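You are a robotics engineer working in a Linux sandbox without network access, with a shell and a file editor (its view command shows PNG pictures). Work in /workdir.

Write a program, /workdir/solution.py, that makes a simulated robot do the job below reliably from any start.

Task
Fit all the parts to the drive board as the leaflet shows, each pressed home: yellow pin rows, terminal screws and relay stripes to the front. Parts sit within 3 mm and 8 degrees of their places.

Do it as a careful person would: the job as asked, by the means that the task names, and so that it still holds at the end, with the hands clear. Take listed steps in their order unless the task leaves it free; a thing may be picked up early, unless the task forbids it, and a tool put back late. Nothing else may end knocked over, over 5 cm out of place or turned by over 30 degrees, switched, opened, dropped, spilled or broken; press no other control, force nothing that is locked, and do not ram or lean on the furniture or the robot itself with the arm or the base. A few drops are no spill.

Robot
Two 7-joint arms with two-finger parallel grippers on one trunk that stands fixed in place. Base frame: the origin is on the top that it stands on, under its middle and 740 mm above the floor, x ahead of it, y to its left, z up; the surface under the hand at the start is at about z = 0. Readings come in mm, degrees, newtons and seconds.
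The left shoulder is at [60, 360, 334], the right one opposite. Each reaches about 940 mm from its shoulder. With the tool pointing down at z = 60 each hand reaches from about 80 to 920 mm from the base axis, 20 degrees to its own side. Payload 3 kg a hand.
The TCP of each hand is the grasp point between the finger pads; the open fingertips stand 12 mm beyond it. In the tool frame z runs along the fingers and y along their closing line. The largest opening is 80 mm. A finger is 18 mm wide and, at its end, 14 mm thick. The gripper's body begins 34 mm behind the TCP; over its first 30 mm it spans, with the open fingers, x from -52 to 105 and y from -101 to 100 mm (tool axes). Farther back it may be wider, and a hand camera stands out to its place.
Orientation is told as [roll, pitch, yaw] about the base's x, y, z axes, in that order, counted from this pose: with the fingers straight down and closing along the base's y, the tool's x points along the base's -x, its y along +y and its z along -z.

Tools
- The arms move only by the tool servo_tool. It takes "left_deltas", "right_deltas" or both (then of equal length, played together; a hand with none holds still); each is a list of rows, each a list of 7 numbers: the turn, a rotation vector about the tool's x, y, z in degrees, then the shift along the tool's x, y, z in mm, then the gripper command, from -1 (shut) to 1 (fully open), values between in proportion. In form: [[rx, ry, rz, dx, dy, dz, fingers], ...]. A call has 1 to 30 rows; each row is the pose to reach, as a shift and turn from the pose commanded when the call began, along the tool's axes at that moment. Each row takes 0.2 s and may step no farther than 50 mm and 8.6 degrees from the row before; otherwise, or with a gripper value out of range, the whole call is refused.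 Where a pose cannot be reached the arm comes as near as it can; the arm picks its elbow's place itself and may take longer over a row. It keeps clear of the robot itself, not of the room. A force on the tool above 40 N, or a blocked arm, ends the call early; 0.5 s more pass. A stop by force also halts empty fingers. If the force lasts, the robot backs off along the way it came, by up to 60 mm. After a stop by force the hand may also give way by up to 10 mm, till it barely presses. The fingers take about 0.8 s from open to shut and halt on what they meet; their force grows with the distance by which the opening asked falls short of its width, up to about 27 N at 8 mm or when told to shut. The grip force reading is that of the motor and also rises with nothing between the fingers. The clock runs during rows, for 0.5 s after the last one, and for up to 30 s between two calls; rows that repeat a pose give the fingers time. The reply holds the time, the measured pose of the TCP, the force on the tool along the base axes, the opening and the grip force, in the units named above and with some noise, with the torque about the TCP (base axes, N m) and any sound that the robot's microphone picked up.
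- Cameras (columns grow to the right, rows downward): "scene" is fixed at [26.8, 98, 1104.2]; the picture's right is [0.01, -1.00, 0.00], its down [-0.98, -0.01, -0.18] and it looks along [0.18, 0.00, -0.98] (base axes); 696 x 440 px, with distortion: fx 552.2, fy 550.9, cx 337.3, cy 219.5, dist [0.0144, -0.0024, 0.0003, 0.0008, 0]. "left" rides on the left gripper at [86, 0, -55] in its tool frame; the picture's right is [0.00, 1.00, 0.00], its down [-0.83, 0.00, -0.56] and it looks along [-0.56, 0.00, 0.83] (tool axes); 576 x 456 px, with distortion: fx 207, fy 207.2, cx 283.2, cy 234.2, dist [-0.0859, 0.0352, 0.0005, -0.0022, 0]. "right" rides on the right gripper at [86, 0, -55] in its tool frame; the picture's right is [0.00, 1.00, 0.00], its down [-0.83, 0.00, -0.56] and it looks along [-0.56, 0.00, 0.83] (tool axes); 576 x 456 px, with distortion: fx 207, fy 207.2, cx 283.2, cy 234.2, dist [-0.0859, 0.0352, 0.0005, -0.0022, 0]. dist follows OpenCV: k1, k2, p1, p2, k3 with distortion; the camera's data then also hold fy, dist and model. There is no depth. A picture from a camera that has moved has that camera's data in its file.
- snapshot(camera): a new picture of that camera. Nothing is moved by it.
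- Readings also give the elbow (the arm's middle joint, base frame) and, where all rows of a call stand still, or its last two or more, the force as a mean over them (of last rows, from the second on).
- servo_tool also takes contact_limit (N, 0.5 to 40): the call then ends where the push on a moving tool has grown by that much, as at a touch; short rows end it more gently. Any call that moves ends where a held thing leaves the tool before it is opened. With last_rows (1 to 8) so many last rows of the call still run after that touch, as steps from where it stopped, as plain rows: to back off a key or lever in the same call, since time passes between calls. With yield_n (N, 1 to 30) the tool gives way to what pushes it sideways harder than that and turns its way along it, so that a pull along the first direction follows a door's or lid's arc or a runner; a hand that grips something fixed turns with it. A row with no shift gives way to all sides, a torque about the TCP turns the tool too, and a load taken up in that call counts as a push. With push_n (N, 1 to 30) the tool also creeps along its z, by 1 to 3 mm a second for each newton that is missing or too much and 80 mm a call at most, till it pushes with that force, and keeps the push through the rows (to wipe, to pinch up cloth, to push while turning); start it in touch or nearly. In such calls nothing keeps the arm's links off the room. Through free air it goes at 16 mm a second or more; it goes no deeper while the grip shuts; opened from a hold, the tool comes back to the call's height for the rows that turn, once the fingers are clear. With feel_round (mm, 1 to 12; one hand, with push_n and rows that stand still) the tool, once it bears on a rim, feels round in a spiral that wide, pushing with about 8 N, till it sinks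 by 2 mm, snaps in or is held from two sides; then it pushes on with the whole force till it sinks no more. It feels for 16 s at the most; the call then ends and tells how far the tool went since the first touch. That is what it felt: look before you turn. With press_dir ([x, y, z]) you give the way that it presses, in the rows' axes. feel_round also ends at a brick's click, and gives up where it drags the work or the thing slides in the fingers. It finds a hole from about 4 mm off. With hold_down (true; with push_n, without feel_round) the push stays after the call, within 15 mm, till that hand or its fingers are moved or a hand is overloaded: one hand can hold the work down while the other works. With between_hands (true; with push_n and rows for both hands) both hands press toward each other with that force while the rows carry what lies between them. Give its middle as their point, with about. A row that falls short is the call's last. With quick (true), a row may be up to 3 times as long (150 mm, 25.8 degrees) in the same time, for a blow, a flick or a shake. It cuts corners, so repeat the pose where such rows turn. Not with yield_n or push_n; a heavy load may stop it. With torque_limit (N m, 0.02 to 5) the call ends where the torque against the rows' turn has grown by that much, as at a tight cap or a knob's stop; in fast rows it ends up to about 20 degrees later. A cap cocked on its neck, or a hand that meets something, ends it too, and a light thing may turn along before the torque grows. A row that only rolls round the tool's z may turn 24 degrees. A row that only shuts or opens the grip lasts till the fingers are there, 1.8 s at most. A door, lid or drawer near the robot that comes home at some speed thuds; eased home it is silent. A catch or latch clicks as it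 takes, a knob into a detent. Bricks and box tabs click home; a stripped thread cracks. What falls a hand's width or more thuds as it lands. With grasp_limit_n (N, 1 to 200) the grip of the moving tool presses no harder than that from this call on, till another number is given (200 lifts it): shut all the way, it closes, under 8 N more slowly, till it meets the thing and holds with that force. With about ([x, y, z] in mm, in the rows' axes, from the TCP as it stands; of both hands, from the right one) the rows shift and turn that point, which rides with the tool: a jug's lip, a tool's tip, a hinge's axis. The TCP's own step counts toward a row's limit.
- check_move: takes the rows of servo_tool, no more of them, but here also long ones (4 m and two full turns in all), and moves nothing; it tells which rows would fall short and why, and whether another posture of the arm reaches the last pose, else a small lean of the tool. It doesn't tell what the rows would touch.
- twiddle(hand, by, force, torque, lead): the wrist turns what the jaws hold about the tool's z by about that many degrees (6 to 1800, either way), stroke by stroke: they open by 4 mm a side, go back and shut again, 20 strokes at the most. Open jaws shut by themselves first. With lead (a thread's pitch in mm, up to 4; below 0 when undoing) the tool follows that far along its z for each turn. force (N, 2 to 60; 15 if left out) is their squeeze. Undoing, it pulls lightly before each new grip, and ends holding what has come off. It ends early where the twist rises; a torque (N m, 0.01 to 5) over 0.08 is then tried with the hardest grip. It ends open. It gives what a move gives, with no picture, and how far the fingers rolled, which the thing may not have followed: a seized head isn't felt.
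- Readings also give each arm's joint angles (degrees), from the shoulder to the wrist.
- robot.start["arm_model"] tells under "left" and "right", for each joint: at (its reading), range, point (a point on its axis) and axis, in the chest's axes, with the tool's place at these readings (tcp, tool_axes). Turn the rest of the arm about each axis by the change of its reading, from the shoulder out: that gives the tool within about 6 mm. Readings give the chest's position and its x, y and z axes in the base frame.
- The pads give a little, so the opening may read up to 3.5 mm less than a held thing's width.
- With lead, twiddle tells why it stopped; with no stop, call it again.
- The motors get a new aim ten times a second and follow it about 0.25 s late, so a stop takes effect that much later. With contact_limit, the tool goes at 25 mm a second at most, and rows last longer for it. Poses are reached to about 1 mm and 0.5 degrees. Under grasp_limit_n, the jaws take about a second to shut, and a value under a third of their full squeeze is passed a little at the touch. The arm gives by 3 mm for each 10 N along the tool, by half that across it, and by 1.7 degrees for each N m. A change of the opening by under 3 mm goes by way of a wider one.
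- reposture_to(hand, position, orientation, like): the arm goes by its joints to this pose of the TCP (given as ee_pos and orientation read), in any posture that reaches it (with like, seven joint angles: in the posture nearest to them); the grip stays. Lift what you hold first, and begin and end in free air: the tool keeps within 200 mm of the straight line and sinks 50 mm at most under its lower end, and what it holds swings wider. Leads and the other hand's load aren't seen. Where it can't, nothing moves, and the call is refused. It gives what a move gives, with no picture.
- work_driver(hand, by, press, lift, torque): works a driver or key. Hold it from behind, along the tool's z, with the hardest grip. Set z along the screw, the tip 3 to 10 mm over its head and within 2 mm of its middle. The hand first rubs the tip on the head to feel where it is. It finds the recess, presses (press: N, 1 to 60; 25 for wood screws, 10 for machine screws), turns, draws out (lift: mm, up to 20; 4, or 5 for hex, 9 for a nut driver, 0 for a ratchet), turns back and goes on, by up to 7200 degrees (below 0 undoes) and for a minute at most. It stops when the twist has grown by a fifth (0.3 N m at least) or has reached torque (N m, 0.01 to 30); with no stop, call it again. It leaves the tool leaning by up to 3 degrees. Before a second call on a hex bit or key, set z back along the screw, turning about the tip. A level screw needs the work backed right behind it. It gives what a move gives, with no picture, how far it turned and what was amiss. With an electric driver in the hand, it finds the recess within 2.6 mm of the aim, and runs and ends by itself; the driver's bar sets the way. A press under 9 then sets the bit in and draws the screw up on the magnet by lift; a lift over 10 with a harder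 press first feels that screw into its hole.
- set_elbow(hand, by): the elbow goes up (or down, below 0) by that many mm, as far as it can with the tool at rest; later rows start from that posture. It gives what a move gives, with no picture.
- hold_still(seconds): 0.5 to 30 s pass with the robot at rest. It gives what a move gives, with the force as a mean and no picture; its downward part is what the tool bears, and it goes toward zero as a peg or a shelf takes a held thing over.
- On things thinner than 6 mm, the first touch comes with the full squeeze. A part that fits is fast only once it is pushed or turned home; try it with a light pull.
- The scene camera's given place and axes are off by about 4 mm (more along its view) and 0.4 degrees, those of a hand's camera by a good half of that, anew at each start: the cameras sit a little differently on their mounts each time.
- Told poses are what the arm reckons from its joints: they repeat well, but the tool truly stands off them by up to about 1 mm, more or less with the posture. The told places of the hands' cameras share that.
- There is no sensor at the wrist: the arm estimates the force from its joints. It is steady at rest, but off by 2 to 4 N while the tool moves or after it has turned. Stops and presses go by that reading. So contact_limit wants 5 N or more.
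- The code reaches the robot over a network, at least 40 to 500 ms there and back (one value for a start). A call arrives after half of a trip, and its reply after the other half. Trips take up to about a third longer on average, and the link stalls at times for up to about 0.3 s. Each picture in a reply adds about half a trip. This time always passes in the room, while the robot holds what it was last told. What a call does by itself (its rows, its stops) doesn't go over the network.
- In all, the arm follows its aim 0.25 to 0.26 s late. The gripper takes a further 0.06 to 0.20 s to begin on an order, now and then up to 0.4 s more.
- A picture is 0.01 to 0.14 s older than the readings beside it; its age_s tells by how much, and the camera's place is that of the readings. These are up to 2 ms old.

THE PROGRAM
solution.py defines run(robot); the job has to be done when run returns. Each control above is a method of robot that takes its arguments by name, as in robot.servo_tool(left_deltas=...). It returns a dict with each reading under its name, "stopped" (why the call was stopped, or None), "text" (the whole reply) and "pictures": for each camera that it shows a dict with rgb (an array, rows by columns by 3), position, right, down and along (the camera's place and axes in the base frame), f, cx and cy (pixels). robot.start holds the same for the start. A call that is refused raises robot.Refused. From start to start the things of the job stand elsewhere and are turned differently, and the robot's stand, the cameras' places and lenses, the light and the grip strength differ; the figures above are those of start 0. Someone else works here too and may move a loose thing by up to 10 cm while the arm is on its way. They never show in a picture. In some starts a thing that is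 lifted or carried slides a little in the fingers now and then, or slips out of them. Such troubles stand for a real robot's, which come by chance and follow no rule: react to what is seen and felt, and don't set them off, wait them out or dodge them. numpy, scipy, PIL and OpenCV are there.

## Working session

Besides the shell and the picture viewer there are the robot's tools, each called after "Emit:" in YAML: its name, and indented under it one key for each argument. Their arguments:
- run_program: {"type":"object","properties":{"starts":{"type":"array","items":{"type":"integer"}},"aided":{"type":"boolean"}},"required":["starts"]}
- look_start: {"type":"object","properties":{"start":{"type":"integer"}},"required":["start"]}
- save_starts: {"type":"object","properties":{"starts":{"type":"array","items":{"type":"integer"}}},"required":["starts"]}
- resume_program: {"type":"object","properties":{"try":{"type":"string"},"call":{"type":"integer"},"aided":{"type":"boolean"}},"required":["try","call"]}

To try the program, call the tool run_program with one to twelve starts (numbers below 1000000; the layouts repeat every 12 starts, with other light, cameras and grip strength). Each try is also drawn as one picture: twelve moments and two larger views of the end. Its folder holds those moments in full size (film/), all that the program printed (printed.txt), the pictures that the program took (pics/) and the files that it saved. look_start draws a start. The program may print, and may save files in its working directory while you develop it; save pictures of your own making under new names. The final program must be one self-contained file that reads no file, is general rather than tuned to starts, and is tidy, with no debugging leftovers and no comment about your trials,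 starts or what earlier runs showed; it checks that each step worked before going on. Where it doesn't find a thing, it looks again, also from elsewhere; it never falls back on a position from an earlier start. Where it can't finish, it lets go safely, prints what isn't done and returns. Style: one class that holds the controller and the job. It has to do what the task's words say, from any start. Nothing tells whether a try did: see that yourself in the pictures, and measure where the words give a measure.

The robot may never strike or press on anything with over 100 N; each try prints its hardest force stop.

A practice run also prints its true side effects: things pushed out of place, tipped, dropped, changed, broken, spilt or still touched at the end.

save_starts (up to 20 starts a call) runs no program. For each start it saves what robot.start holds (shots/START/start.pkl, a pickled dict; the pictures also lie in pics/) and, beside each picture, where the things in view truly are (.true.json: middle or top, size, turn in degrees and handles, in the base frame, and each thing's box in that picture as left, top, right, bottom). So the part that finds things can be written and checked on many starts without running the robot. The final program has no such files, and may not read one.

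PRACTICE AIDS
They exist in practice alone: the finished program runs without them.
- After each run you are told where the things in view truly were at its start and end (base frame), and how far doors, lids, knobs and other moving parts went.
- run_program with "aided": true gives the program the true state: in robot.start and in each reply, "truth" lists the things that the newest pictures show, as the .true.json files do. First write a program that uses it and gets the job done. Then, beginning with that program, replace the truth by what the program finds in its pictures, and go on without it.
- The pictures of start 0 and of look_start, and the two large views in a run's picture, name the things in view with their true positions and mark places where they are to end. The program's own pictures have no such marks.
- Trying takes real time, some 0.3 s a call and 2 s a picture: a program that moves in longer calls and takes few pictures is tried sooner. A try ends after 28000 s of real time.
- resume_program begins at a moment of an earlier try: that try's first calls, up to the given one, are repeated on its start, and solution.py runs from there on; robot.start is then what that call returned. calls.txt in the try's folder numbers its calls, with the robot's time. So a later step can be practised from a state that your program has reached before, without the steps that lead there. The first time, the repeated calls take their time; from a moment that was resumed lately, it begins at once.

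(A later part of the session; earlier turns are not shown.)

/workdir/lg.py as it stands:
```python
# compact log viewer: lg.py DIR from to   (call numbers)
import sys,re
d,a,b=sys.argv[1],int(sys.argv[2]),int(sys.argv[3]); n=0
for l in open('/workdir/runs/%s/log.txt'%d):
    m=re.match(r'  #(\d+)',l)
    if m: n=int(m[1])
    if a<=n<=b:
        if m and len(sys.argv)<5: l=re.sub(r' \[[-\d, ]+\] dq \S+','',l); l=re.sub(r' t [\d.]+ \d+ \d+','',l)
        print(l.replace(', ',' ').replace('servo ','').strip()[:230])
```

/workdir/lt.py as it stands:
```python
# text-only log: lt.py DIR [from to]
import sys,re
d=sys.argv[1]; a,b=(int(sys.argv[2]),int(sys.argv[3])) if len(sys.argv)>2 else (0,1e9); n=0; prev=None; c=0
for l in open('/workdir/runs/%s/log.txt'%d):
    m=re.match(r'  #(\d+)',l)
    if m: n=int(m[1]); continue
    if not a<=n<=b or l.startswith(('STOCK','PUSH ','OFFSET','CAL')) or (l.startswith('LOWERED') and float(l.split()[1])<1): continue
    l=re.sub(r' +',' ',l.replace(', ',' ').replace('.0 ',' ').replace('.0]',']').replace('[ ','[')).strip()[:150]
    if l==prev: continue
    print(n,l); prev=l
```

```bash
cd /workdir; cat src/h_motion.py; cat mk.sh; cat e10.py; cat e11.py | head -60
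```

```text
# ---------------------------------------------------------------- the controller and the job

PARKED = np.array([0., -15., 0., 85., 0., 110., 0.])
JOINT_REACH = np.radians([800., 800., 550., 550., 280., 280., 130.])  # how far a degree of each joint moves the hand
FREE_AIR = 52.  # the gap that the hand keeps when the arm goes by its joints
BODY_GAP = 38.  # the gap that the robot keeps to itself
GIVE = .15  # how far the arm gives across the tool for each newton; along the tool it is twice that
SURE = 3.  # the merit of a find that is beyond doubt
SEARCH = ((0, 0), (1.5, 0), (-1.5, 0), (0, 1.2), (0, -1.2), (3, 0), (-3, 0))  # along the pads, and across them


class Setback(Exception):
    """A step that could not be done as planned."""


class Assembler:
    """Finds the parts and fits them, with one arm at work at a time while the other is parked."""

    def __init__(self, robot):
        self.robot, self.reading = robot, robot.start
        self.random = np.random.default_rng(0)
        self.arms = [Record(name=hand, frame=np.eye(4), mount=np.eye(4), calibrated=False, offsets=[],
                            opening=self.reading[hand + '_grip_width'], held=None, goal=np.eye(4), mishaps=[],
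                            lens=lens_of(robot.start['pictures'][hand])) for hand in HANDS]
        for self.arm in self.arms:
            self.arm.aim, self.arm.rest = self.tool(), self.joints()
        self.fixed = joined(FIXED_PARTS, boxes_of([(-45, 45, -30, 30, -50, 10)],
                                                  camera_pose(robot.start['pictures']['scene'])))
        self.walls = self.clutter = self.supports = NO_BOXES
        self.board, self.last_sound = None, ''
        self.things, self.lost_at, self.mistakes = [], {}, {name: [] for name in LOOKS}

    # ------------------------------------------------------------ readings and clearances

    def tool(self):
        """The measured pose of the working hand."""
        pose = shift(np.array(self.reading[self.arm.name + '_ee_pos']))
        angles = self.reading[self.arm.name + '_orientation']
        pose[:3, :3] = Rotation.from_euler('xyz', angles, degrees=True).as_matrix()
        return self.arm.frame @ pose @ DOWN

    def joints(self):
        return np.array(self.reading[self.arm.name + '_joint angles'], float)

    def width(self):
        return self.reading[self.arm.name + '_grip_width']

    def obstacles(self, *but):
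        """All that stands in the room, but for some things."""
        return joined(self.fixed, self.walls, self.clutter, self.supports,
                      *[thing.boxes for thing in self.things if not any(thing is other for other in but)])

    def riding(self):
        """The working hand with what it holds, in the tool's frame."""
        held = self.arm.held
        hand = hand_boxes(round(max(self.arm.opening, self.width())))
        return joined(hand, placed(held.pose, held.model.boxes)) if held else hand

    def slack(self, arm, joints):
        """For N postures, the room that an arm's links have beyond their margins."""
        other = self.arms[arm is self.arms[0]]
        other_tool, other_centres = (a[0] for a in arm_shape(other.name, other.rest))
        tools, centres = arm_shape(arm.name, joints)
        links = centres[:, SPHERE_LINK >= 1], SPHERE_RADIUS[SPHERE_LINK >= 1]
        body = joined(placed(other_tool, HAND_BODY), ARM_FEET)
        to_body = np.min([sphere_gaps(*links, body).min((1, 2)), tool_gap(tools, HAND_BODY, body, 60) + 12,
                          spheres_gap(*links, other_centres, SPHERE_RADIUS), own_gap(tools, centres),
                          hand_to_spheres(tools, HAND_BODY, other_centres, SPHERE_RADIUS)], 0)
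        room = within_reach(joined(self.fixed, self.walls, self.clutter, self.supports), links[0], 100)
        return np.minimum(to_body - BODY_GAP, sphere_gaps(*links, room).min((1, 2), initial=38) - 14)

    def leeway(self, arm, joints):
        """For N postures, the least room that an arm's links (in mm) and joints (in degrees) have to spare."""
        return np.minimum(self.slack(arm, joints), joint_room(joints).min(1) - 1) if len(joints) else np.zeros(0)

    def ease(self, arm, joints, poses):
        """For N postures, how easily the arm follows the tool through some poses, and the postures it ends in.

        The ease is below zero where it can't follow.
        """
        track, keeps_up = followed(arm.name, joints, between(poses, 20., 7.))
        ease = self.leeway(arm, track.reshape(-1, 7)).reshape(len(joints), -1).min(1)
        return np.where(keeps_up, ease, -99), track[:, -1]

    def postures_at(self, arm, pose):
        """The postures in which an arm can hold a pose and the effort of each, the easiest first."""
        joints = postures(arm.name, pose)
        joints = joints[::len(joints) // 60 + 1]
        ease = self.leeway(arm, joints)
        joints, ease = joints[ease > 0], ease[ease > 0]
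        effort = strain(joints, ease) + .25 * np.linalg.norm(joints - self.reading[arm.name + '_joint angles'], axis=1)
        return joints[np.argsort(effort)], np.sort(effort)

    def effort(self, arm, pose):
        return self.postures_at(arm, pose)[1].min(initial=np.inf)

    def postures_for(self, arm, poses):
        """The postures from which an arm can pass through some poses and the strain of each, the easiest first."""
        ends = self.postures_at(arm, poses[-1])[0]
        ends = np.concatenate([ends[:3], ends[3:30:min(len(ends) // 12 + 1, 3)]])
        if not len(ends):
            return ends, np.zeros(0)
        ease, joints = self.ease(arm, ends, [poses[-1], *poses[::-1]])
        joints, strains = joints[ease > 0], strain(ends, ease)[ease > 0]
        return joints[np.argsort(strains)], np.sort(strains)

    def winding_way(self, arm, pose, joints):
        """A way in small steps from a pose to free air that an arm can follow from one of some postures, or None."""
        riding, obstacles, ways = self.riding(), self.obstacles(), np.tile(pose, (len(joints), 1, 1, 1))
        least_gap = min(tool_gap(pose[None], riding, obstacles)[0] - .5, 8)
        least_ease = min(self.leeway(arm, joints).max(initial=-99) - 1, 0)
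        while len(ways) and ways.shape[1] < 28:
            picks = self.random.integers(len(ways), size=150)
            steps = self.random.uniform(-1, 1, (len(picks), 6)) * (3.5, 3.5, 3.5, 10, 10, 10)
            tools = ways[picks, -1] @ [nudge(step) for step in steps]
            track, keeps_up = followed(arm.name, joints[picks], tools[None])
            gaps, ease = tool_gap(tools, riding, obstacles, FREE_AIR + 1), self.leeway(arm, track[:, 0])
            order = np.argsort(-gaps - 2 * np.minimum(ease, 8))
            kept = order[(keeps_up & (ease > least_ease) & (gaps > least_gap))[order]][:20]
            ways, joints = np.concatenate([ways[picks], tools[:, None]], 1)[kept], track[kept, 0]
            if len(kept) and gaps[kept[0]] > FREE_AIR:
                return list(ways[0])
        return None

    def ways_out(self, arm, pose, joints, winding=3):
        """Ways from a pose to where the hand is well clear of everything: short straight ones, then some that wind."""
        riding, obstacles = self.riding(), self.obstacles()
        if tool_gap(pose[None], riding, obstacles, FREE_AIR + 1)[0] > FREE_AIR:
            yield [pose]
            return
        leans = [Z + turn(Z, angle)[:3, 0] * lean for lean in (.5, 1.2, 3) for angle in range(0, 360, 30)]
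        tools = np.array([[shift(way * length) @ pose for length in np.r_[0:150:10, 150:420:25]]
                          for way in unit(np.array([Z, Z - pose[:3, 2], *leans]))])
        gaps = tool_gap(tools.reshape(-1, 4, 4), riding, obstacles, FREE_AIR + 1).reshape(len(tools), -1)
        gaps[np.minimum.accumulate(gaps, 1) < np.minimum(gaps[:, :1] - .5, 5)] = -np.inf
        ends = (gaps > FREE_AIR).argmax(1)
        order = np.argsort(ends + 2 * (np.arange(len(ends)) > 0))
        yield from ([pose, tools[index, ends[index]]] for index in order[ends[order] > 0][:10])
        yield from filter(None, (self.winding_way(arm, pose, joints) for _ in range(winding)))

    # ------------------------------------------------------------ moving

    def slide(self, *goals, step=30., rest=0, **options):
        """Moves the tool along straight lines. With a contact limit, it tells whether the tool met something."""
        arm = self.arm
        poses = list(between([arm.aim, *(goals or [arm.aim])], step, 6.))
        poses += poses[-1:] * rest
        for first in range(0, len(poses), 28):
            moves = inverse(arm.aim) @ poses[first:first + 28]
            rows = np.array([[*rotation_vector(move), *move[:3, 3], min(arm.opening / 40 - 1, 1)] for move in moves])
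            self.reading = self.robot.servo_tool(**{arm.name + '_deltas': rows.tolist()}, **options)
            stopped = self.reading['stopped'] or next((key for key in self.reading if 'out of reach' in key), None)
            arm.aim = self.tool() if stopped else arm.aim @ moves[-1]
            self.last_sound = self.reading.get('heard') or self.last_sound
            if stopped:
                if 'contact_limit' not in options:
                    raise Setback(f'the {arm.name} arm stopped: {stopped}')
                return True
        return False

    def is_clear(self, way):
        """Whether the hand keeps a gap along a way, which may be narrow only toward a narrow end."""
        tools = np.array([way[0], *between(way, 6., 3.)])
        gaps = tool_gap(tools, self.riding(), self.obstacles(), 12)
        steps = np.arange(len(gaps))
        return (gaps >= np.minimum(np.minimum(gaps[0] + steps, gaps[-1] + steps[::-1]) - 2, 10)).all()

    def ways_to(self, goal, detours):
        """Clear ways of the tool to a pose: straight, over the top, and by some detours, the short ones first."""
        aim, ways = self.arm.aim, []
        for number, lift in enumerate([0, 25, 60, *self.random.uniform(0, 70, detours)]):
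            a, b = (shift(0, 0, max(aim[2, 3], goal[2, 3]) + lift - end[2, 3]) @ end for end in (aim, goal))
            bend = about(a[:3, 3], turn(Z, self.random.uniform(-175, 175))) @ a
            bend[:2, 3] = (a + b)[:2, 3] / 2 + self.random.normal(size=2) * 50
            ways.append([aim, a, b, goal] if number < 3 else [aim, a, bend, b, goal])
        ways[3:] = sorted(ways[3:], key=lambda way: np.sum([difference(*step) for step in zip(way, way[1:])]))
        return filter(self.is_clear, [[aim, goal], *ways])

    def go(self, *poses):
        """Brings the tool to the first of some poses, in a posture from which it can follow the others.

        A part is carried low and slowly, and swung by the joints only where nothing else will do.
        """
        arm, way, present = self.arm, None, np.inf
        arm.goal = goal = poses[0]
        for way in itertools.islice(self.ways_to(goal, 100 if arm.held else 0), 30 if arm.held else 1):
            ease, end = self.ease(arm, self.joints()[None], [*way, *poses[1:]])
            if ease[0] > 0:
                present = 0 if arm.held else strain(end, ease)[0]
                break
        way = (present > 45 and self.go_round(poses, easier_than=present - 35)) or (present < np.inf and way)
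        if not way:
            raise Setback(f'the {arm.name} arm finds no way there')
        if way[1:]:
            self.slide(*way[1:], step=16 if arm.held else 30)
        for _ in range(2):
            if max(difference(arm.aim, self.tool())) < 2:
                return
            arm.aim = self.tool()
            if max(difference(arm.aim, goal)) < 10:
                self.slide(goal)
            else:
                break
        raise Setback(f'the {arm.name} arm fell short')

    def go_round(self, poses, easier_than):
        """Brings the arm by its joints to free air near the first of some poses, if that suits them better.

        Returns the rest of the way, or None.
        """
        ways = self.ways_out(self.arm, poses[0], self.postures_for(self.arm, poses)[0])
        for way in itertools.islice(ways, 4 if easier_than < np.inf else None):
            joints, strains = self.postures_for(self.arm, [*way[::-1], *poses[1:]])
            if any(self.swing(posture) for posture in joints[strains < easier_than][:2]):
                return way[::-1]
        return None

    def swing(self, posture):
        """Brings the arm to a posture through free air; tells whether there was a way."""
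        arm, joints = self.arm, self.joints()[None]
        least_ease = min(self.leeway(arm, joints)[0], 0) - 3
        exits = ((way, *self.ease(arm, joints, [arm.aim, *way])) for way in self.ways_out(arm, arm.aim, joints))
        for way, _, (last,) in itertools.islice((way_out for way_out in exits if way_out[1][0] >= least_ease), 2):
            route = self.route(last, posture)
            if route:
                break
        else:
            return False
        if way[1:]:
            self.slide(*way[1:])
        for start, node in zip([last, *route], route):
            steps = np.linspace(start, node, int(np.abs((node - start)[:6]).max() // 50) + 2)
            for step in zip(steps, steps[1:]):
                self.reposture(*step)
        return True

    def reposture(self, start, goal, splits=2):
        """Moves the arm by its joints; a move that is refused is tried again in two halves."""
        arm = self.arm
        pose = arm_shape(arm.name, goal)[0][0] @ DOWN
        angles = Rotation.from_matrix(pose[:3, :3]).as_euler('xyz', degrees=True)
        try:
            self.reading = self.robot.reposture_to(hand=arm.name, position=pose[:3, 3].tolist(),
                                                   orientation=angles.tolist(), like=goal.tolist())
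        except self.robot.Refused as refusal:
            if not splits:
                raise Setback(f'the {arm.name} arm did not move: {refusal}') from None
            self.reposture(start, (start + goal) / 2, splits - 1)
            return self.reposture((start + goal) / 2, goal, splits - 1)
        arm.aim = self.tool() if self.reading['stopped'] else arm.frame @ pose @ DOWN
        if self.reading['stopped']:
            raise Setback(f"the {arm.name} arm stopped: {self.reading['stopped']}")

    def route(self, start, goal):
        """Postures that lead from one to another in straight moves of the joints; none if no way is found."""
        riding, obstacles, ends = self.riding(), self.obstacles(), np.array([start, goal])

        def room(joints, gap):
            tools = arm_shape(self.arm.name, joints)[0]
            return np.min([self.slack(self.arm, joints) - 8, tool_gap(tools, riding, obstacles, gap + 1) - gap,
                           -100 * tools[:, 2, 2] - 35, joints[:, 1] + 40], 0)

        def free(a, b):
            way = np.linspace(a, b, int(np.linalg.norm((b - a) * JOINT_REACH) / 15) + 2)
            away = np.linalg.norm((way[:, None] - ends) * JOINT_REACH, axis=-1)
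            allowed = np.minimum(0, (tight + away / 25).min(1))
            return all((room(way[::every], 40) >= allowed[::every]).all() for every in (8, 1))

        tight = np.minimum(room(ends, 40), 0) - 1
        if free(start, goal):
            return [goal]
        trees = [[[start]], [[goal]]]
        for attempt in range(300):
            mine, other = trees[attempt % 2], trees[1 - attempt % 2]
            aim = self.random.dirichlet((1, 1, 1)) @ [start, goal, PARKED]
            aim = np.clip(aim + self.random.normal(size=7) * min(50, 5 + attempt / 3), JOINT_LOW + 8, JOINT_HIGH - 8)
            branch = min(mine, key=lambda way: np.linalg.norm((way[-1] - aim) * JOINT_REACH))
            nodes = branch[-1] + np.outer((1, .5, .2), aim - branch[-1])
            node = next((node for node in nodes[room(nodes, FREE_AIR) > 0] if free(branch[-1], node)), None)
            if node is None:
                continue
            mine.append(branch + [node])
            twin = min(other, key=lambda way: np.linalg.norm((way[-1] - node) * JOINT_REACH))
            if free(node, twin[-1]):
                way, short, at = (mine[-1] + twin[::-1])[::-1 if attempt % 2 else 1], [], 0
                while at < len(way) - 1:
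                    at = next(k for k in range(len(way) - 1, at, -1) if k == at + 1 or free(way[at], way[k]))
                    short.append(way[at])
                return short
        return []

    def park(self):
        if np.abs(self.joints() - PARKED).max() > 15 and not self.swing(PARKED):
            raise Setback(f'the {self.arm.name} arm finds no way to its parking place')
        self.arm.rest = self.joints()

    def use(self, arm):
        if arm is not self.arm:
            self.park()
            self.arm = arm
cat src/*.py devwrap.py truthlit.py "$1" > solution.py

def wrap(name, after=None, before=None):
    inner = getattr(Assembler, name)
    def method(self, *a, **kw):
        if before: before(self, *a, **kw)
        r = inner(self, *a, **kw)
        if after: after(self, r, *a, **kw)
        return r
    setattr(Dev, name, method)
def yt(P): return np.degrees([np.arctan2(P[1, 0], P[0, 0]), np.arccos(np.clip(P[2, 2], -1, 1))])
def versus(j, model, pose):
    c = carry(pose, model.middle); T = [t for t in j.robot.truth or [] if t['name'] == model.name]
    t = min(T, key=lambda t: np.linalg.norm(c - t['centre']), default=None)
    return '%s %s' % (c.round(1), yt(pose).round(1)) + (' TRUE %s %s %s' % (t['centre'], t['yaw'], t['tilt']) if t else '')
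def tilt(T): return np.degrees(np.arccos(min(1, -T[2, 2]))) * np.sign(T[2, 0])
def desc(p):
    g = p.start.grasps; i = p.index; G = g.poses[i]
    return '%s %s c%.1f w%.1f width %.1f G %s [%.0f %.1f s%.0f]>[%.0f %.1f s%.0f]' % (p.arm.name, 'xyz'[np.abs(G[:3, 1]).argmax()], p.cost, g.weakness[i], g.width[i], G[:3, 3], *[x for s in (p.start, p.goal) for x in (tilt(s.pose @ G), s.costs[i], s.strains[p.arm.name, g.way[i]])]) + (' skew%d' % p.start.skew if p.start.skew else '') + (' SOCKET' if p.goal.in_socket else ' @%s t%.0f' % (p.goal.pose[:3, 3].round().astype(int), yt(p.goal.pose)[1]))
def stock(j, r, views):
    j.event('stock', views=views, truth=j.robot.truth)
    for t in j.things:
        if not t.examined and not getattr(t, 'told', 0): t.told = 1; log('STOCK', t.model.name, t.middle, '%.1f' % t.merit)
wrap('take_stock', stock)
wrap('fill', before=lambda j, s: log('FILL', s.name, s.x, s.y), after=lambda j, r, s: log('FILLED' if r else 'UNFILLED', s.name))
wrap('pick', before=lambda j, t, m: log('PLAN', desc(m)))
wrap('shove', before=lambda j, t, k: log('NUDGE', t.model.name, t.middle, k.arm.name, k.push, 'c%.1f o%.0f t%.0f' % (k.cost, k.opening, tilt(k.way[1]))))
wrap('move_on', before=lambda j, t, s: j.event('plan', thing=t, socket=s, bare=j.bare, arm=j.arm.name, joints=[j.reading[h + '_joint angles'] for h in HANDS]))
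def again(j, f, view, model, pose, doubt, axes=np.eye(4)):
    T = j.tool(); d = inverse(T)[:3, :3] @ (carry(f.pose, model.middle) - carry(pose, model.middle)); r = inverse(T)[:3, :3] @ rotation_vector(f.pose @ inverse(pose))
    log('AGAIN', 'held' if j.arm.held else '', 'd', d, 'r', r, 'e%.1f c%.1f' % (f.edges, f.colour), versus(j, model, f.pose))
    j.event('again', view=view, model=model, pose=pose, fit=f, tool=T, width=j.width(), held=bool(j.arm.held), truth=j.robot.truth)
wrap('seen_again', again)
wrap('board_offset', lambda j, r, v: log('OFFSET', r.round(2), len(find_labels(v, j.board, 3))))
wrap('push', lambda j, r, d: log('PUSHED %.1f' % (j.top - r[2, 3]), j.last_sound), lambda j, d: (setattr(j, 'top', j.tool()[2, 3]), log('PUSH', d, 0)))
wrap('lower', lambda j, r, g: log('LOWERED %.1f' % r))
wrap('press', before=lambda j, t, s: log('PRESS'))
wrap('calibrate', lambda j, r: log('CAL', j.arm.name, show(j.arm.frame), show(j.arm.mount), show(j.board)))
_fitted = fitted
def fitted(model, views, middle, others, random, expected):
    f = _fitted(model, views, middle, others, random, expected)
    log('FIT', model.name, 'e%.1f c%.1f r%.2f a%.0f' % (f.edges, f.colour, f.rival, f.amiss), 'rest' * f.resting, versus(JOB, model, f.pose))
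    JOB.event('fit', views=views, middle=middle, fit=f, expected=expected, model=model, truth=JOB.robot.truth)
    return f
def run(robot):
    global JOB
    JOB = Dev(robot)
    try: JOB.work()
    except Exception:
        import traceback; log(traceback.format_exc()); raise
def run(robot):
    h = 'left' if robot.start['left_grip_width'] > 2 else 'right'
    q0 = np.array(robot.start[h + '_joint angles'])
    q1 = np.array(min([([58,2,-34,158,-63,17,57], [83,13,-58,153,-125,-25,64]), ([28,24,23,127,-15,33,52], [11,-14,17,91,2,102,-17]), ([124,16,-82,146,-138,3,-115], [77,14,-22,129,-87,11,-52]), ([56,65,22,60,11,47,102], [65,31,-5,102,-36,43,-61])], key=lambda c: np.abs(q0 - c[0]).max())[1], float)
    def to(f):
        q = q0 + (q1 - q0) * f; pose = arm_shape(h, q)[0][0] @ DOWN
        try:
            r = robot.reposture_to(hand=h, position=pose[:3, 3].tolist(), orientation=Rotation.from_matrix(pose[:3, :3]).as_euler('xyz', degrees=True).tolist(), like=q.tolist())
            print(f, 'ok', r['time'], np.round(r[h + '_joint angles'] - q)); return True
        except robot.Refused as e: print(f, e)
    print(q0, robot.start['time'])
    at = 0
    for k in range(8):
        for f in (1, .75, .5, .25, .1):
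            if to(at + (1 - at) * f): at = at + (1 - at) * f; break
        else: break
        if at == 1: break
```

```bash
cd /workdir; cat src/i_look.py; cat devwrap.py; cat pl.py; cat c.py
```

```text
    # ------------------------------------------------------------ looking

    def snapshot(self):
        """A view from the working hand's camera."""
        arm = self.arm
        picture = self.robot.snapshot(camera=arm.name)['pictures'][arm.name]
        told = camera_pose(picture)
        arm.offsets.append((told - inverse(arm.frame) @ self.tool() @ CAMERA)[:3, 3])
        told = shift(-np.mean(arm.offsets, 0)) @ told
        view = Record(hand=arm.name, rgb=np.ascontiguousarray(picture['rgb']), lens=arm.lens, told=told,
                      pose=arm.frame @ told @ arm.mount, clear=clear_of_hand(arm.lens, round(self.width())))
        spheres = [arm_shape(hand, self.reading[hand + '_joint angles'])[1][0] for hand in HANDS]
        return masked(view, FIXED_PARTS, spheres)

    def viewpoints(self, point, distance, earlier, field, lowest, subject):
        """Free poses of the tool whose camera shows a point, each with its worth."""
        random, count = self.random, 1200
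        tools = tools_at(point, random.uniform((-180, -38, -25), (180, 25, 25), (count, 3)))
        tools[:200] = self.arm.aim
        rays = unit(np.c_[random.uniform(-field, field, (count, 2)) * (1, .5) - (0, .3), np.ones(count)])
        sides = -np.einsum('nij,nj->ni', (tools @ CAMERA)[:, :3, :3], rays)
        distances = distance * (1 + .7 * random.random(count) ** 3)
        tools[:, :3, 3] += point + sides * distances[:, None] - (tools @ CAMERA)[:, :3, 3]
        gaps = tool_gap(tools, hand_boxes(0), self.obstacles(), 40)
        usable = (sides[:, 2] > np.sin(np.radians(lowest))) & (gaps > 14)
        tools, sides, distances, gaps = tools[usable], sides[usable], distances[usable], gaps[usable]
        spots = point + np.array([(7, 0, 1), (-7, 0, 1), (0, 7, 1), (0, -7, 1), (0, 0, 4)])[:, None]
        shown = (ray_reach(spots, sides + 0 * spots, self.obstacles(subject)) > distances).mean(0)
        seen_from = np.array([-Z] + [unit(view.pose[:3, 3] - point) for view in earlier])
        novelty = np.minimum(np.degrees(np.arccos(np.clip(sides @ seen_from.T, -1, 1))).min(1), 65)
        worth = novelty + 100 * shown + gaps / 2 - 90 * np.log(distances)
        return list(zip(tools[shown > .3], worth[shown > .3]))

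    def look_at(self, point, distance, earlier=(), field=.75, lowest=30, subject=None, arms=None):
        """A view of a point from a distance or somewhat more, from a side that earlier views haven't shown.

        The point is seen within a field about the picture's clear middle, from higher than the lowest angle.
        """
        viewpoints, choices = [], []
        for farther in np.geomspace(1, 1.6, 12):
            if len(viewpoints) < 25:
                viewpoints += self.viewpoints(point, distance * farther, earlier, field, lowest, subject)
        viewpoints.sort(key=lambda viewpoint: -viewpoint[1])
        for arm in arms or [self.arm]:
            costs = ((.4 * self.effort(arm, tool) + 12 * (arm is not self.arm) - worth, arm, tool)
                     for tool, worth in viewpoints)
            choices += itertools.islice((choice for choice in costs if choice[0] < np.inf), 40)
        for _, arm, tool in sorted(choices, key=lambda choice: choice[0])[:8]:
            with contextlib.suppress(Setback):
                self.use(arm)
                arm.opening = 0.
                self.go(tool)
                return self.snapshot()
        raise Setback('no camera can get a view')

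    def arms_for(self, point):
        """Both arms, first the one that reaches a point more easily."""
        def awkwardness(arm):
            reach = np.linalg.norm((point - carry(MIRROR[arm.name], SHOULDER))[:2])
            return max(3 * (260 - reach), reach - 700, 0) + 15 * (arm is not self.arm)
        return sorted(self.arms, key=awkwardness)

    def sweep(self, xs, ys, height):
        """Views from a height, over as many points of a grid as the cameras can get at."""
        views, points = [], [np.array([x, y, height - 100.]) for x in xs for y in ys]
        while points:
            nearest = np.argmin([np.linalg.norm(point - self.arm.aim[:3, 3])
                                 + 1e4 * (self.arms_for(point)[0] is not self.arm) for point in points])
            point = points.pop(nearest)
            for aim, distance, lowest in ((point, 100, 80), (point * (1, 1, 0) + 10 * Z, .9 * height, 40)):
                with contextlib.suppress(Setback):
                    self.use(self.arms_for(point)[0])
                    views.append(self.look_at(aim, distance, field=.1, lowest=lowest))
                    break
        return views

    def calibrate(self):
        """Sets the working arm and its camera right by the board's print; the first arm sets the board right."""
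        arm, views = self.arm, []
        for number, aim in enumerate(3 * [(-55, -35), (-50, 30), (0, 0), (50, 35), (55, -30)] * 2):
            with contextlib.suppress(Setback):
                views.append(self.look_at(carry(self.board, (*aim, 24)), 98, views, field=.3, lowest=48))
            if number % 10 == 9:
                told_aim = inverse(arm.frame) @ arm.aim
                for reach in (16, 4, 3):
                    arm.frame, arm.mount, agreed = calibration(views, self.board, reach)
                    if not any(other.calibrated for other in self.arms):
                        level = shift(*arm.frame[:2, 3], 0) @ turn(Z, rotation_vector(arm.frame)[2])
                        self.board, arm.frame = inverse(level) @ self.board, inverse(level) @ arm.frame
                    for view in views:
                        view.pose = arm.frame @ view.told @ arm.mount
                arm.aim, arm.calibrated = arm.frame @ told_aim, agreed >= 50
                if arm.calibrated:
                    return
        raise Setback(f"the {arm.name} camera cannot read the board's print")

    def map_table(self, views):
        for view in views:
            arm = self.arms[HANDS.index(view.hand)]
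            view.pose = arm.frame @ view.told @ arm.mount
        self.walls, self.pads = find_walls(views), find_pads(views)
        self.supports = joined(self.pads, placed(self.board, joined(BOARD_BOXES, SOCKET_BOXES)))
        walls = tuple(array[1:] for array in self.walls)
        self.clutter = find_clutter(views, joined(FIXED_PARTS, walls, self.supports))
        self.bare = find_bare(views, self.pads, joined(FIXED_PARTS, walls, self.supports, self.clutter))

    def overview(self):
        """Maps the room from high above."""
        views = []
        for self.arm in self.arms:
            views.append(self.snapshot())
        self.walls = find_walls(views)
        for self.arm in self.arms:
            self.arm.opening = 0.
            self.slide(shift(0, 0, max(TALLEST + 70 - self.arm.aim[2, 3], 0)) @ self.arm.aim, rest=3)
            self.park()
            views.append(self.snapshot())
        self.walls = find_walls(views)
        far, left = (self.walls[0][k + 1, k, 3] - self.walls[1][k + 1, k] for k in (0, 1))
        self.clutter = boxes_of([(220, 1500, -1500, 1500, 0, TALLEST)])
        for height in (TALLEST + 130, TALLEST + 200):
            views += self.sweep((220, far - 130), np.linspace(-330, left - 170, 4), height)
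            self.board = find_board(views)
            if self.board is not None:
                break
        else:
            raise Setback('the drive board is not to be seen')
        self.map_table(views)
        return views

    def survey(self):
        """Maps the room, sets the cameras right, and maps it again from nearer, with the parts."""
        views = self.overview()
        self.clutter = joined(self.clutter, boxes_of([(100, 1500, -1500, 1500, 0, PARTS_HEIGHT)]))
        for arm in self.arms_for(self.arm.aim[:3, 3]):
            self.use(arm)
            self.calibrate()
        near = self.sweep_table()
        self.map_table(views + near)
        self.take_stock(near)

    def sweep_table(self, offset=0):
        x, y = self.board[:2, 3] + offset
        return self.sweep(x + np.array([-210, -40, 120]), y + np.array([-400, -230, -60, 110, 270]), 230)

    # ------------------------------------------------------------ keeping track of the parts

    def note(self, thing, pose, examined=False):
        """Notes where a thing is; till it is examined, it is given a wider berth."""
        poses, halves = placed(pose, thing.model.boxes)
        thing.pose, thing.middle, thing.examined = pose, carry(pose, thing.model.middle), examined
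        thing.boxes = poses, halves + (0 if examined else 5)

    def forget(self, thing, point):
        self.things = [other for other in self.things if other is not thing]
        self.lost_at[thing.model.name] = point

    def doubt(self, thing):
        self.mistakes[thing.model.name].append(thing.middle)
        self.forget(thing, thing.middle)

    def ground(self, point):
        return within_reach(joined(self.walls, self.supports, FIXED_PARTS), point, 60)

    def take_stock(self, views):
        """Notes those of the missing parts that some views show. A doubtful find gives way to a better one."""
        hiding, sockets = joined(self.fixed, self.clutter), placed(self.board, SOCKET_BOXES)
        finds = self.things

        def taken(point, things):
            return any(np.linalg.norm((point - thing.middle)[:2]) < .8 * thing.model.radius for thing in things)

        def wanting(name, things):
            return sum(socket.name == name for socket in SOCKETS) - sum(thing.model.name == name for thing in things)

        def best_finds(least_merit):
            things = []
            for find in sorted(finds, key=lambda find: -find.merit):
                larger = [other for other in finds if other.model.colours[0] == find.model.colours[0]
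                          and other.model.area > find.model.area * max(find.merit / max(other.merit, .1), 1)]
                free = wanting(find.model.name, things) and not taken(find.middle, things + larger)
                things += [find] if find.merit == np.inf or (free and find.merit > least_merit) else []
            return things

        for name, (points, plainness) in sightings(views, self.board, hiding).items():
            plainness -= 1.5 * covered(points, sockets, 10) + covered(points, self.clutter, 0)
            plainness -= 3 * sum(np.linalg.norm((points - spot)[:, :2], axis=1) < 20 for spot in self.mistakes[name])
            enough = len(finds) + 3 * wanting(name, best_finds(SURE))
            for index in np.argsort(-plainness)[:32]:
                point, sure = points[index], best_finds(SURE)
                if len(finds) >= enough and (plainness[index] < 1 or not wanting(name, sure)):
                    break
                showing = nearest_views(views, point, joined(hiding, self.walls, self.supports))
                if showing and not taken(point, best_finds(1.5 * SURE)):
                    fit = glimpsed(model_of(name), showing, point, self.ground(point), self.random)
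                    finds.append(Record(model=fit.model, merit=fit.merit + plainness[index] / 2,
                                        snapped=False, moves=0, presses=0, setbacks=0))
                    self.note(finds[-1], fit.pose)
        self.things = best_finds(1)

    def loose(self, socket):
        """The parts that are free for a socket. If none is known, it looks for one, near by and then all over."""
        name, others = socket.name, [other for other in SOCKETS if other.name == socket.name and other is not socket]
        for number in range(3):
            things = [thing for thing in self.things
                      if thing.model.name == name and not any(self.sits_in(thing, other) for other in others)]
            if name in self.lost_at:
                x, y, _ = self.lost_at.pop(name)
                self.take_stock(self.sweep((x - 70, x + 50), (y - 70, y + 70), 190))
            elif things:
                return things
            elif number < 2:
                self.take_stock(self.sweep_table(self.random.uniform(-40, 40, 2)))
        self.mistakes[name].clear()
        raise Setback(f'no {name} is to be seen')

    def examine(self, thing):
        """Finds a thing's pose from close by."""
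        views, middle = [], thing.middle
        for count in (3, 5):
            while len(views) < count:
                point = np.r_[middle[:2], max(middle[2], ground_under(middle, self.ground(middle)) + 4, 4)]
                views.append(self.look_at(point, 85, views, subject=thing, arms=self.arms))
            middle = glimpsed(thing.model, views[-4:], middle, self.ground(middle), self.random).middle
            fit = fitted(thing.model, views[-4:], middle, self.ground(middle), self.random, [thing.pose][:thing.moves])
            moved, middle = np.linalg.norm(fit.middle - middle), fit.middle
            quality = (fit.edges + fit.colour) * (1 if fit.edges > .6 else .4) / max(fit.amiss / 4 + .7, 1)
            quality /= 1.8 if 'fuse' in thing.model.name else 1  # so plain a shape fits much else fairly well
            if quality < .3 or (quality > 1.2 and fit.rival < .87 and moved < 7):
                break
        if quality < 1:
            self.doubt(thing)
            raise Setback(f'the {thing.model.name} is not where it was seen')
        thing.merit = np.inf
        self.note(thing, fit.pose, examined=True)


# ======================= development wrapper =======================
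import time, pickle, copy
np.set_printoptions(suppress=True, precision=1, linewidth=200, legacy='1.25')
LOG = open('log.txt', 'w')
def log(*a): print(*a, file=LOG, flush=True)
def show(T): return '%s %s' % (T[:3, 3].round(1), Rotation.from_matrix(T[:3, :3]).as_euler('xyz', degrees=True).round(1))
class Spy:
    def __init__(self, robot):
        self.robot, self.start, self.Refused, self.n, self.tape = robot, robot.start, robot.Refused, 0, open('tape.pk', 'wb')
        self.t0 = time.time(); self.truth = robot.start.get('truth'); self.keep('start', {}, robot.start)
    def keep(self, name, kw, r):
        if isinstance(r, dict): r = {**r, 'pictures': {c: {k: v for k, v in p.items() if k != 'rgb'} for c, p in r.get('pictures', {}).items()}}
        pickle.dump((self.n, name, kw, r), self.tape); self.tape.flush()
    def __getattr__(self, name):
        def call(**kw):
            self.n += 1
            try: r = getattr(self.robot, name)(**kw)
            except self.Refused as e:
                log('  #%d' % self.n, name, 'REFUSED', {k: np.round(v) if k != 'hand' and 'deltas' not in k else '' for k, v in kw.items()}, e); self.keep(name, kw, str(e)); raise
            self.keep(name, kw, r)
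            if r.get('truth'): self.truth = r['truth']
            if 'time' in r:
                h = kw.get('hand') or ('left' if 'left_deltas' in kw else 'right')
                extra = {k: v for k, v in r.items() if not k.startswith(('left', 'right', 'chest', 'stop', 'hardest', 'head')) and k not in ('text', 'time', 'truth', 'pictures')}
                dq = ''
                if 'like' in kw: dq = np.abs(np.array(r[h + '_joint angles']) - kw['like']).max().round()
                elif name == 'servo_tool':
                    a = self.job; q = followed(h, a.joints()[None], np.array([a.arm.aim @ nudge(np.array(row)) for row in kw[h + '_deltas']]))[0][0, -1]
                    dq = np.abs(q - r[h + '_joint angles']).max().round()
                log('  #%d' % self.n, name[:5], h[0], len(kw.get(h + '_deltas', '')), r[h + '_ee_pos'], r[h + '_orientation'], [round(x) for x in r[h + '_joint angles']], 'dq', dq, 'F', r[h + '_force'], 'w', r[h + '_grip_width'], r[h + '_grasp_force'], r['stopped'] or '', 't', r['time'], int(time.time() - self.t0), int(time.process_time()), extra or '')
            return r
        return call
def slim(x):
    if isinstance(x, Record) and hasattr(x, 'rgb') and hasattr(x, 'number'): return dict(view=x.number, hand=x.hand, pose=x.pose, told=x.told, clear=cv2.imencode('.png', x.clear)[1])
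    if isinstance(x, Record) and hasattr(x, 'spots'): return dict(model=x.name)
    if isinstance(x, Record): return Record(**{k: slim(v) for k, v in vars(x).items() if k not in ('lens', 'patches')})
    if isinstance(x, (list, tuple)): return type(x)(slim(v) for v in x)
    return x
class Dev(Assembler):
    def __init__(self, robot):
        super().__init__(Spy(robot)); self.robot.job = self; self.events = open('events.pk', 'wb')
    def snapshot(self):
        v = super().snapshot(); v.number = self.robot.n
        return v
    def event(self, kind, **kw):
        pickle.dump(slim(Record(kind=kind, n=self.robot.n, walls=self.walls, clutter=self.clutter, supports=self.supports, board=self.board, things=self.things, **kw)), self.events); self.events.flush()
_init = Setback.__init__
def _logged(self, *a): log('SETBACK', *a); _init(self, *a)
Setback.__init__ = _logged
# replay a plan event: pl.py DIR n
from t12 import *
from t17 import state
def load(d,n):
    d='/workdir/runs/'+d; E=loadall(d+'/events.pk'); e=[e for e in E if e.kind=='plan' and e.n<=n][-1]; j=state(d,e.n,[e]); j.bare=e.bare; j.arm=j.arms[HANDS.index(e.arm)]
    t=min(j.things,key=lambda t:np.linalg.norm(t.middle-e.thing.middle)); return j,t,e.socket
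if __name__=='__main__':
  for n in sys.argv[2:]:
    j,t,s=load(sys.argv[1],int(n)); t0=time.time(); S=site_of(t.model,t.pose,j.obstacles(t)); m=j.transfer(S,[S],50); print(n,t.middle,t.moves,t.setbacks,'here',m and desc(m)); j.random=np.random.default_rng(int(n)); m=j.plan(t,s) or print("  again") or j.plan(t,s,270,(1,)); print('  plan',m and desc(m),time.time()-t0)
from pl import *
for n in sys.argv[2:]:
    j,t,s=load(sys.argv[1],int(n)); t0=time.time()
    m=j.plan(t,s); h=j.hold_cost(t.model,t.pose,j.obstacles(t),47); print(n,t.middle,'hold %.1f'%h,m and desc(m),'%.0fs'%(time.time()-t0),flush=True)
    if not m or m.start.grasps.weakness[m.index]>WEAK:
        for l in (40,70,120): print([(round(float(c),1),p[:2].round().tolist()) for c,p in j.pushes_for(t,l,h-2)])
        k=j.plan_shove(t,h-2); print('   ',k and (k.push,k.cost),'%.0fs'%(time.time()-t0))
```

```bash
cd /workdir; ls runs/022_start134 runs/022_start134/film; python3 lt.py 022_start134 520 600 | head -40; cat src/d_parts.py | sed -n 1,111p
```

```text
runs/022_start134:
calls.txt
events.pk
film
film.png
log.txt
pics
printed.txt
solution.py
tape.pk

runs/022_start134/film:
00_0s.png
01_55s.png
02_147s.png
03_258s.png
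04_415s.png
05_840s.png
06_1038s.png
07_1429s.png
08_1764s.png
09_2182s.png
10_2978s.png
11_3184s.png
521 AGAIN d [0.2 0.3 0.1] r [-0.5 -0. 0.7] e1.9 c1.5 [250.7 -16.9 1.8] [-156.9 86.3] TRUE [250 -17 2] 23 87
530 AGAIN held d [0.1 0.1 0.1] r [-0. 0.6 0. ] e1.7 c1.1 [273.1 50.4 62.5] [-90.2 0.6] TRUE [273 51 63] 90 1
541 PUSHED 7.6 snap
548 FIT yellow blade fuse e2.9 c1.6 r0.00 a0 rest [274. 50.2 33.5] [-90.5 0. ] TRUE [274 50 33] 90 1
548 FILLED yellow blade fuse
548 FILL blue blade fuse 90 -14
561 FIT blue blade fuse e1.5 c1.8 r0.00 a0 [412.3 191.3 5.1] [9.3 91.4] TRUE [412 191 6] 10 90
561 NUDGE blue blade fuse [412.3 191.3 5.1] right [10.4 38.6 0. ] c11 o79 t25
578 FIT blue blade fuse e1.7 c1.7 r0.00 a0 rest [418.8 225.6 2.2] [178.8 86.3] TRUE [418 226 2] -1 87
578 SETBACK there is no way to take up the blue blade fuse
588 FIT blue blade fuse e1.3 c1.7 r0.00 a0 rest [418.6 225.6 2.1] [179.4 86.3] TRUE [418 226 2] -1 87
588 SETBACK there is no way to take up the blue blade fuse
594 FIT blue blade fuse e1.5 c1.8 r0.00 a0 rest [418.6 225.3 2.2] [178.9 86.3] TRUE [418 226 2] -1 87
594 SETBACK there is no way to take up the blue blade fuse


# ---------------------------------------------------------------- the parts
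# A part's frame lies in the middle of its lower end and is turned like the board's when it is fitted.
# Its looks are rows of (colour, x0, x1, y0, y1, z0, z1).

COLOURS = dict(
    blue=(20, 63, 154), purple=(102, 35, 138), beige=(215, 190, 155), red=(150, 12, 10), yellow=(200, 145, 25),
    orange=(225, 98, 18), green=(65, 158, 78), black=(36, 33, 32), silver=(210, 198, 185), gold=(150, 115, 60))
PITCH = 2.54


def block(colour, x, y, length, width, z0, z1):
    return colour, x - length / 2, x + length / 2, y - width / 2, y + width / 2, z0, z1


def module(colour, length, rows, pins, *fittings):
    looks = [block(colour, 0, 0, length, rows + PITCH, 8.5, 10.1)]
    for strip, y in (('yellow', -rows / 2), ('black', rows / 2)):
        looks += [block(strip, 0, y, pins * PITCH, 2.3, *heights) for heights in ((6, 8.5), (10.1, 10.9))]
        looks += [block('gold', (pin - (pins - 1) / 2) * PITCH, y, .7, .7, 0, 6) for pin in range(pins)]
    return looks + [block(*fitting) for fitting in fittings]


def plug(colour, poles):
    looks = [block(colour, 0, 0, poles * 5 - .2, 12, 8, 20), block(colour, 0, -1, poles * 5 - 1.6, 5, 0, 8),
             block(colour, 0, 2.5, poles * 5 - 4.6, 2, 0, 8)]
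    for x in (np.arange(poles) - (poles - 1) / 2) * 5:
        looks += [block('silver', x, -6.3, 3, .8, 13.2, 16), block('black', x, 1.35, 3, 4.3, 20, 20.05),
                  block('silver', x, 2.3, 2.6, 1.4, 20, 20.1)]
    return looks


def fuse(colour):
    return [block(colour, 0, 0, 18.5, 3.9, 6.5, 17.2), block(colour, 0, 0, 18.5, 5.3, 17.2, 18.7),
            block('silver', -4.6, 0, 5.2, .6, 0, 6.5), block('silver', 4.6, 0, 5.2, .6, 0, 6.5)]


def relay():
    return [block('black', 0, 0, 15.2, 22.8, 9, 35), block('silver', 0, -8, 13.5, 4.8, 35, 35.1),
            block('silver', 0, 7.5, 6.3, .8, 0, 9), block('silver', 0, .5, 6.3, .8, 0, 9),
            block('gold', -4.5, -7, .8, 4.8, 0, 9), block('gold', 4.5, -7, .8, 4.8, 0, 9),
            *[block('silver', x, y, length, 3.5, 35, 35.1) for x, length in ((-2.5, 4.8), (3.4, 2.4)) for y in (0, 5.6)]]


LOOKS = {  # those that are easiest to tell come first
    'green terminal plug': plug('green', 3),
    'blue processor module': module('blue', 45, 22.86, 16, ('black', 2, 0, 9, 9, 10.1, 11.5),
                                    ('silver', -19.4, 0, 7.4, 9, 10.1, 13), ('silver', -9, 3.9, 3.7, 3.4, 10.1, 11.3)),
    'purple gyro module': module('purple', 21, 15.24, 7, ('black', -4, 0, 4.1, 4.6, 10.1, 11)),
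    'blue blade fuse': fuse('blue'), 'yellow blade fuse': fuse('yellow'), 'orange terminal plug': plug('orange', 2),
    'white radio module': module('beige', 30, 17.78, 10, ('silver', -5, 0, 16, 12.2, 10.1, 12.5)),
    'red blade fuse': fuse('red'), 'black relay': relay(),
    'red driver module': module('red', 20.6, 12.7, 8, ('silver', -2, 0, 9, 9, 10.1, 12.7),
                                *[('silver', 2 * fin - 2, 0, 1, 9, 12.7, 22.3) for fin in range(-2, 3)],
                                ('silver', 7.2, 0, 2.7, 2.7, 10.1, 11.4))}


def spread_directions(count):
    height = 1 - (2 * np.arange(count) + 1) / count
    angle = np.arange(count) * np.pi * (3 - np.sqrt(5))
    return np.column_stack([np.sqrt(1 - height ** 2) * f(angle) for f in (np.cos, np.sin)] + [height])


SIGHTS = spread_directions(150)


def rests_of(corners):
    """The directions that point up when a body rests on level ground; its corners are told from its centre."""
    planes = np.unique(ConvexHull(corners).equations.round(3), axis=0)
    feet = -planes[:, :3] * planes[:, 3:]
    ups = -unit(planes[(feet @ planes[:, :3].T + planes[:, 3]).max(1) < .05, :3])
    ups = ups[np.argsort(-(ups @ corners.T).min(1))]
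    return ups[~np.tril(ups @ ups.T > .99, -1).any(1)]


@functools.cache
def model_of(name):
    """A part's blocks, and spots on its surface with the area that each shows from every side."""
    looks = LOOKS[name]
    spans = np.array([row[1:] for row in looks], np.float32).reshape(-1, 3, 2)
    low, high = spans[..., 0], spans[..., 1]
    model = Record(name=name, low=low, high=high, middle=(low.min(0) + high.max(0)) / 2,
                   colours=np.array([list(COLOURS).index(row[0]) for row in looks]),
                   corners=(low + high)[:, None] / 2 + CORNERS * (high - low)[:, None] / 2)
    model.radius = np.linalg.norm(model.corners - model.middle, axis=-1).max()
    model.boxes = boxes_of(np.c_[low.min(0), high.max(0)])
    model.blocks = boxes_of(spans)
    model.twins = [np.eye(4)] + [turn(Z, 180)] * ('fuse' in name)
    model.stem = low[low[:, 2] > 0, 2].min()  # how far it may stand in a socket or in a pad's slot
    model.body = boxes_of(spans[low[:, 2] > 0])
    model.centre = np.average((low + high) / 2, 0, (high - low).prod(1))
    model.rests = rests_of(model.corners.reshape(-1, 3) - model.centre)
    spots = []
    for index, axis, side in itertools.product(range(len(looks)), range(3), (-1, 1)):
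        size = high[index] - low[index]
        counts = np.where(np.arange(3) == axis, 1, np.ceil(size / (model.radius / 6.5))).astype(int)
        shares = (np.indices(counts).reshape(3, -1).T + .5) / counts
        shares[:, axis] = .5 + .51 * side
        area = size.prod() / size[axis] / len(shares)
        if np.median(size) > 1 and area > .5:
            spots += [(low[index] + share * size, side * area * np.eye(3)[axis], index) for share in shares]
    spots, normals, owners = (np.array(column) for column in zip(*spots))
    shown = np.maximum(SIGHTS @ normals.T, 0)
    for index in set(owners):
        enter, leave = ray_spans(spots, SIGHTS[:, None], low[index], high[index])
        shown[enter < leave] = 0
    seen = shown.any(0)
    model.spots, model.shown = spots[seen].astype(np.float32), shown[:, seen].astype(np.float32)
    model.spot_colours, model.area = model.colours[owners[seen]], shown.sum(1).mean()
    return model
```

```bash
cd /workdir; ls runs/022_start134/pics | sed -n 1,1000p | grep -E '^(5[4-7][0-9])' | grep png | tr '\n' ' '; sed -n 570,582p runs/022_start134/calls.txt | cut -c1-150
```

```text
545_right.png 547_right.png 549_right.png 551_right.png 553_right.png 557_right.png 571_left.png 573_left.png 575_left.png 577_left.png 570 1418.5 s servo_tool
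571 1419.6 s servo_tool
572 1421.3 s servo_tool
573 1425.0 s servo_tool
574 1425.6 s snapshot
575 1429.1 s servo_tool
576 1429.5 s snapshot
577 1434.7 s servo_tool
578 1435.1 s snapshot
579 1443.5 s servo_tool
580 1444.0 s snapshot
581 1447.9 s servo_tool
582 1448.3 s snapshot
```

```bash
cd /workdir; python3 - <<'E'
import cv2,numpy as np,glob
fs=['runs/022_start134/pics/%s.png'%n for n in ('551_right','553_right','573_left','575_left')]
ims=[cv2.imread(f) for f in fs]
cv2.imwrite('v/a.png',np.vstack([np.hstack(ims[:2]),np.hstack(ims[2:])]))
E
python3 lg.py 022_start134 559 582 | cut -c1-220
```

```text
#559 l 2 [368.1 231.0 70.6] [8.0 -28.4 146.2] F [0.2 2.4 1.2] w 0.0 27.6
#561 l 9 [401.3 221.0 65.8] [-13.7 -34.0 109.5] F [1.9 2.1 1.5] w 0.0 27.9
FIT blue blade fuse e1.5 c1.8 r0.00 a0  [412.3 191.3   5.1] [ 9.3 91.4] TRUE [412.0 191.0 6.0] 10.0 90
NUDGE blue blade fuse [412.3 191.3   5.1] right [10.4 38.6  0. ] c11.0 o79 t25
#563 l 2 [381.9 232.7 110.7] [-13.7 -33.8 109.6] F [2.6 1.5 0.4] w 0.0 27.3
#564 repos l 0 [380.9 -202.8 517.8] [21.7 24.4 162.7] F [0.7 5.6 1.5] w 0.0 27.3
#565 repos l 0 [537.8 78.9 589.7] [15.3 -5.3 -102.2] F [0.1 3.6 1.3] w 0.0 27.9
#566 repos l 0 [478.7 360.4 662.4] [-0.1 0.0 -0.1] F [-0.5 -0.6 0.3] w 0.0 28.0
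#567 r 28 [417.9 178.5 87.9] [-3.5 24.4 164.9] F [-0.4 -0.5 0.0] w 79.3 0.1
#568 r 2 [413.4 217.8 47.0] [-0.7 24.5 177.5] F [0.0 -0.2 -0.8] w 79.3 0.1
#569 r 11 [413.9 217.4 17.8] [-0.7 24.5 177.4] F [0.0 0.6 0.1] w 79.3 0.1
#570 r 1 [413.9 217.4 17.9] [-0.7 24.5 177.4] F [-0.2 0.6 0.1] w 79.3 0.0
LOWERED 0.7
#571 r 11 [423.6 255.7 17.3] [-0.7 24.5 177.4] F [-0.6 -1.3 -0.7] w 79.3 0.2
#572 r 1 [423.6 254.0 18.0] [-0.8 24.6 177.4] F [-0.8 -1.7 -0.5] w 79.3 0.1
#573 r 4 [423.8 253.7 47.1] [-0.7 24.5 177.4] F [0.2 -0.2 -0.8] w 79.3 0.0
#574 r 11 [393.4 301.9 45.9] [-6.2 -15.5 143.7] F [-0.1 1.9 1.8] w 0.0 25.5
#576 r 10 [397.7 287.1 62.5] [-18.9 -24.7 95.0] F [2.0 -2.7 1.5] w 0.0 25.3
#578 r 18 [472.3 265.4 37.4] [7.6 -17.8 -5.6] F [0.1 -3.0 3.7] w 0.0 25.2
FIT blue blade fuse e1.7 c1.7 r0.00 a0 rest [418.8 225.6   2.2] [178.8  86.3] TRUE [418.0 226.0 2.0] -1.0 87
SETBACK there is no way to take up the blue blade fuse
#580 r 1 [467.1 245.9 44.8] [7.7 -17.8 -5.5] F [0.7 -1.3 2.8] w 0.0 25.2
#582 r 12 [455.0 259.6 79.1] [-15.5 -37.6 66.7] F [1.6 -2.0 0.7] w 0.0 25.7
```

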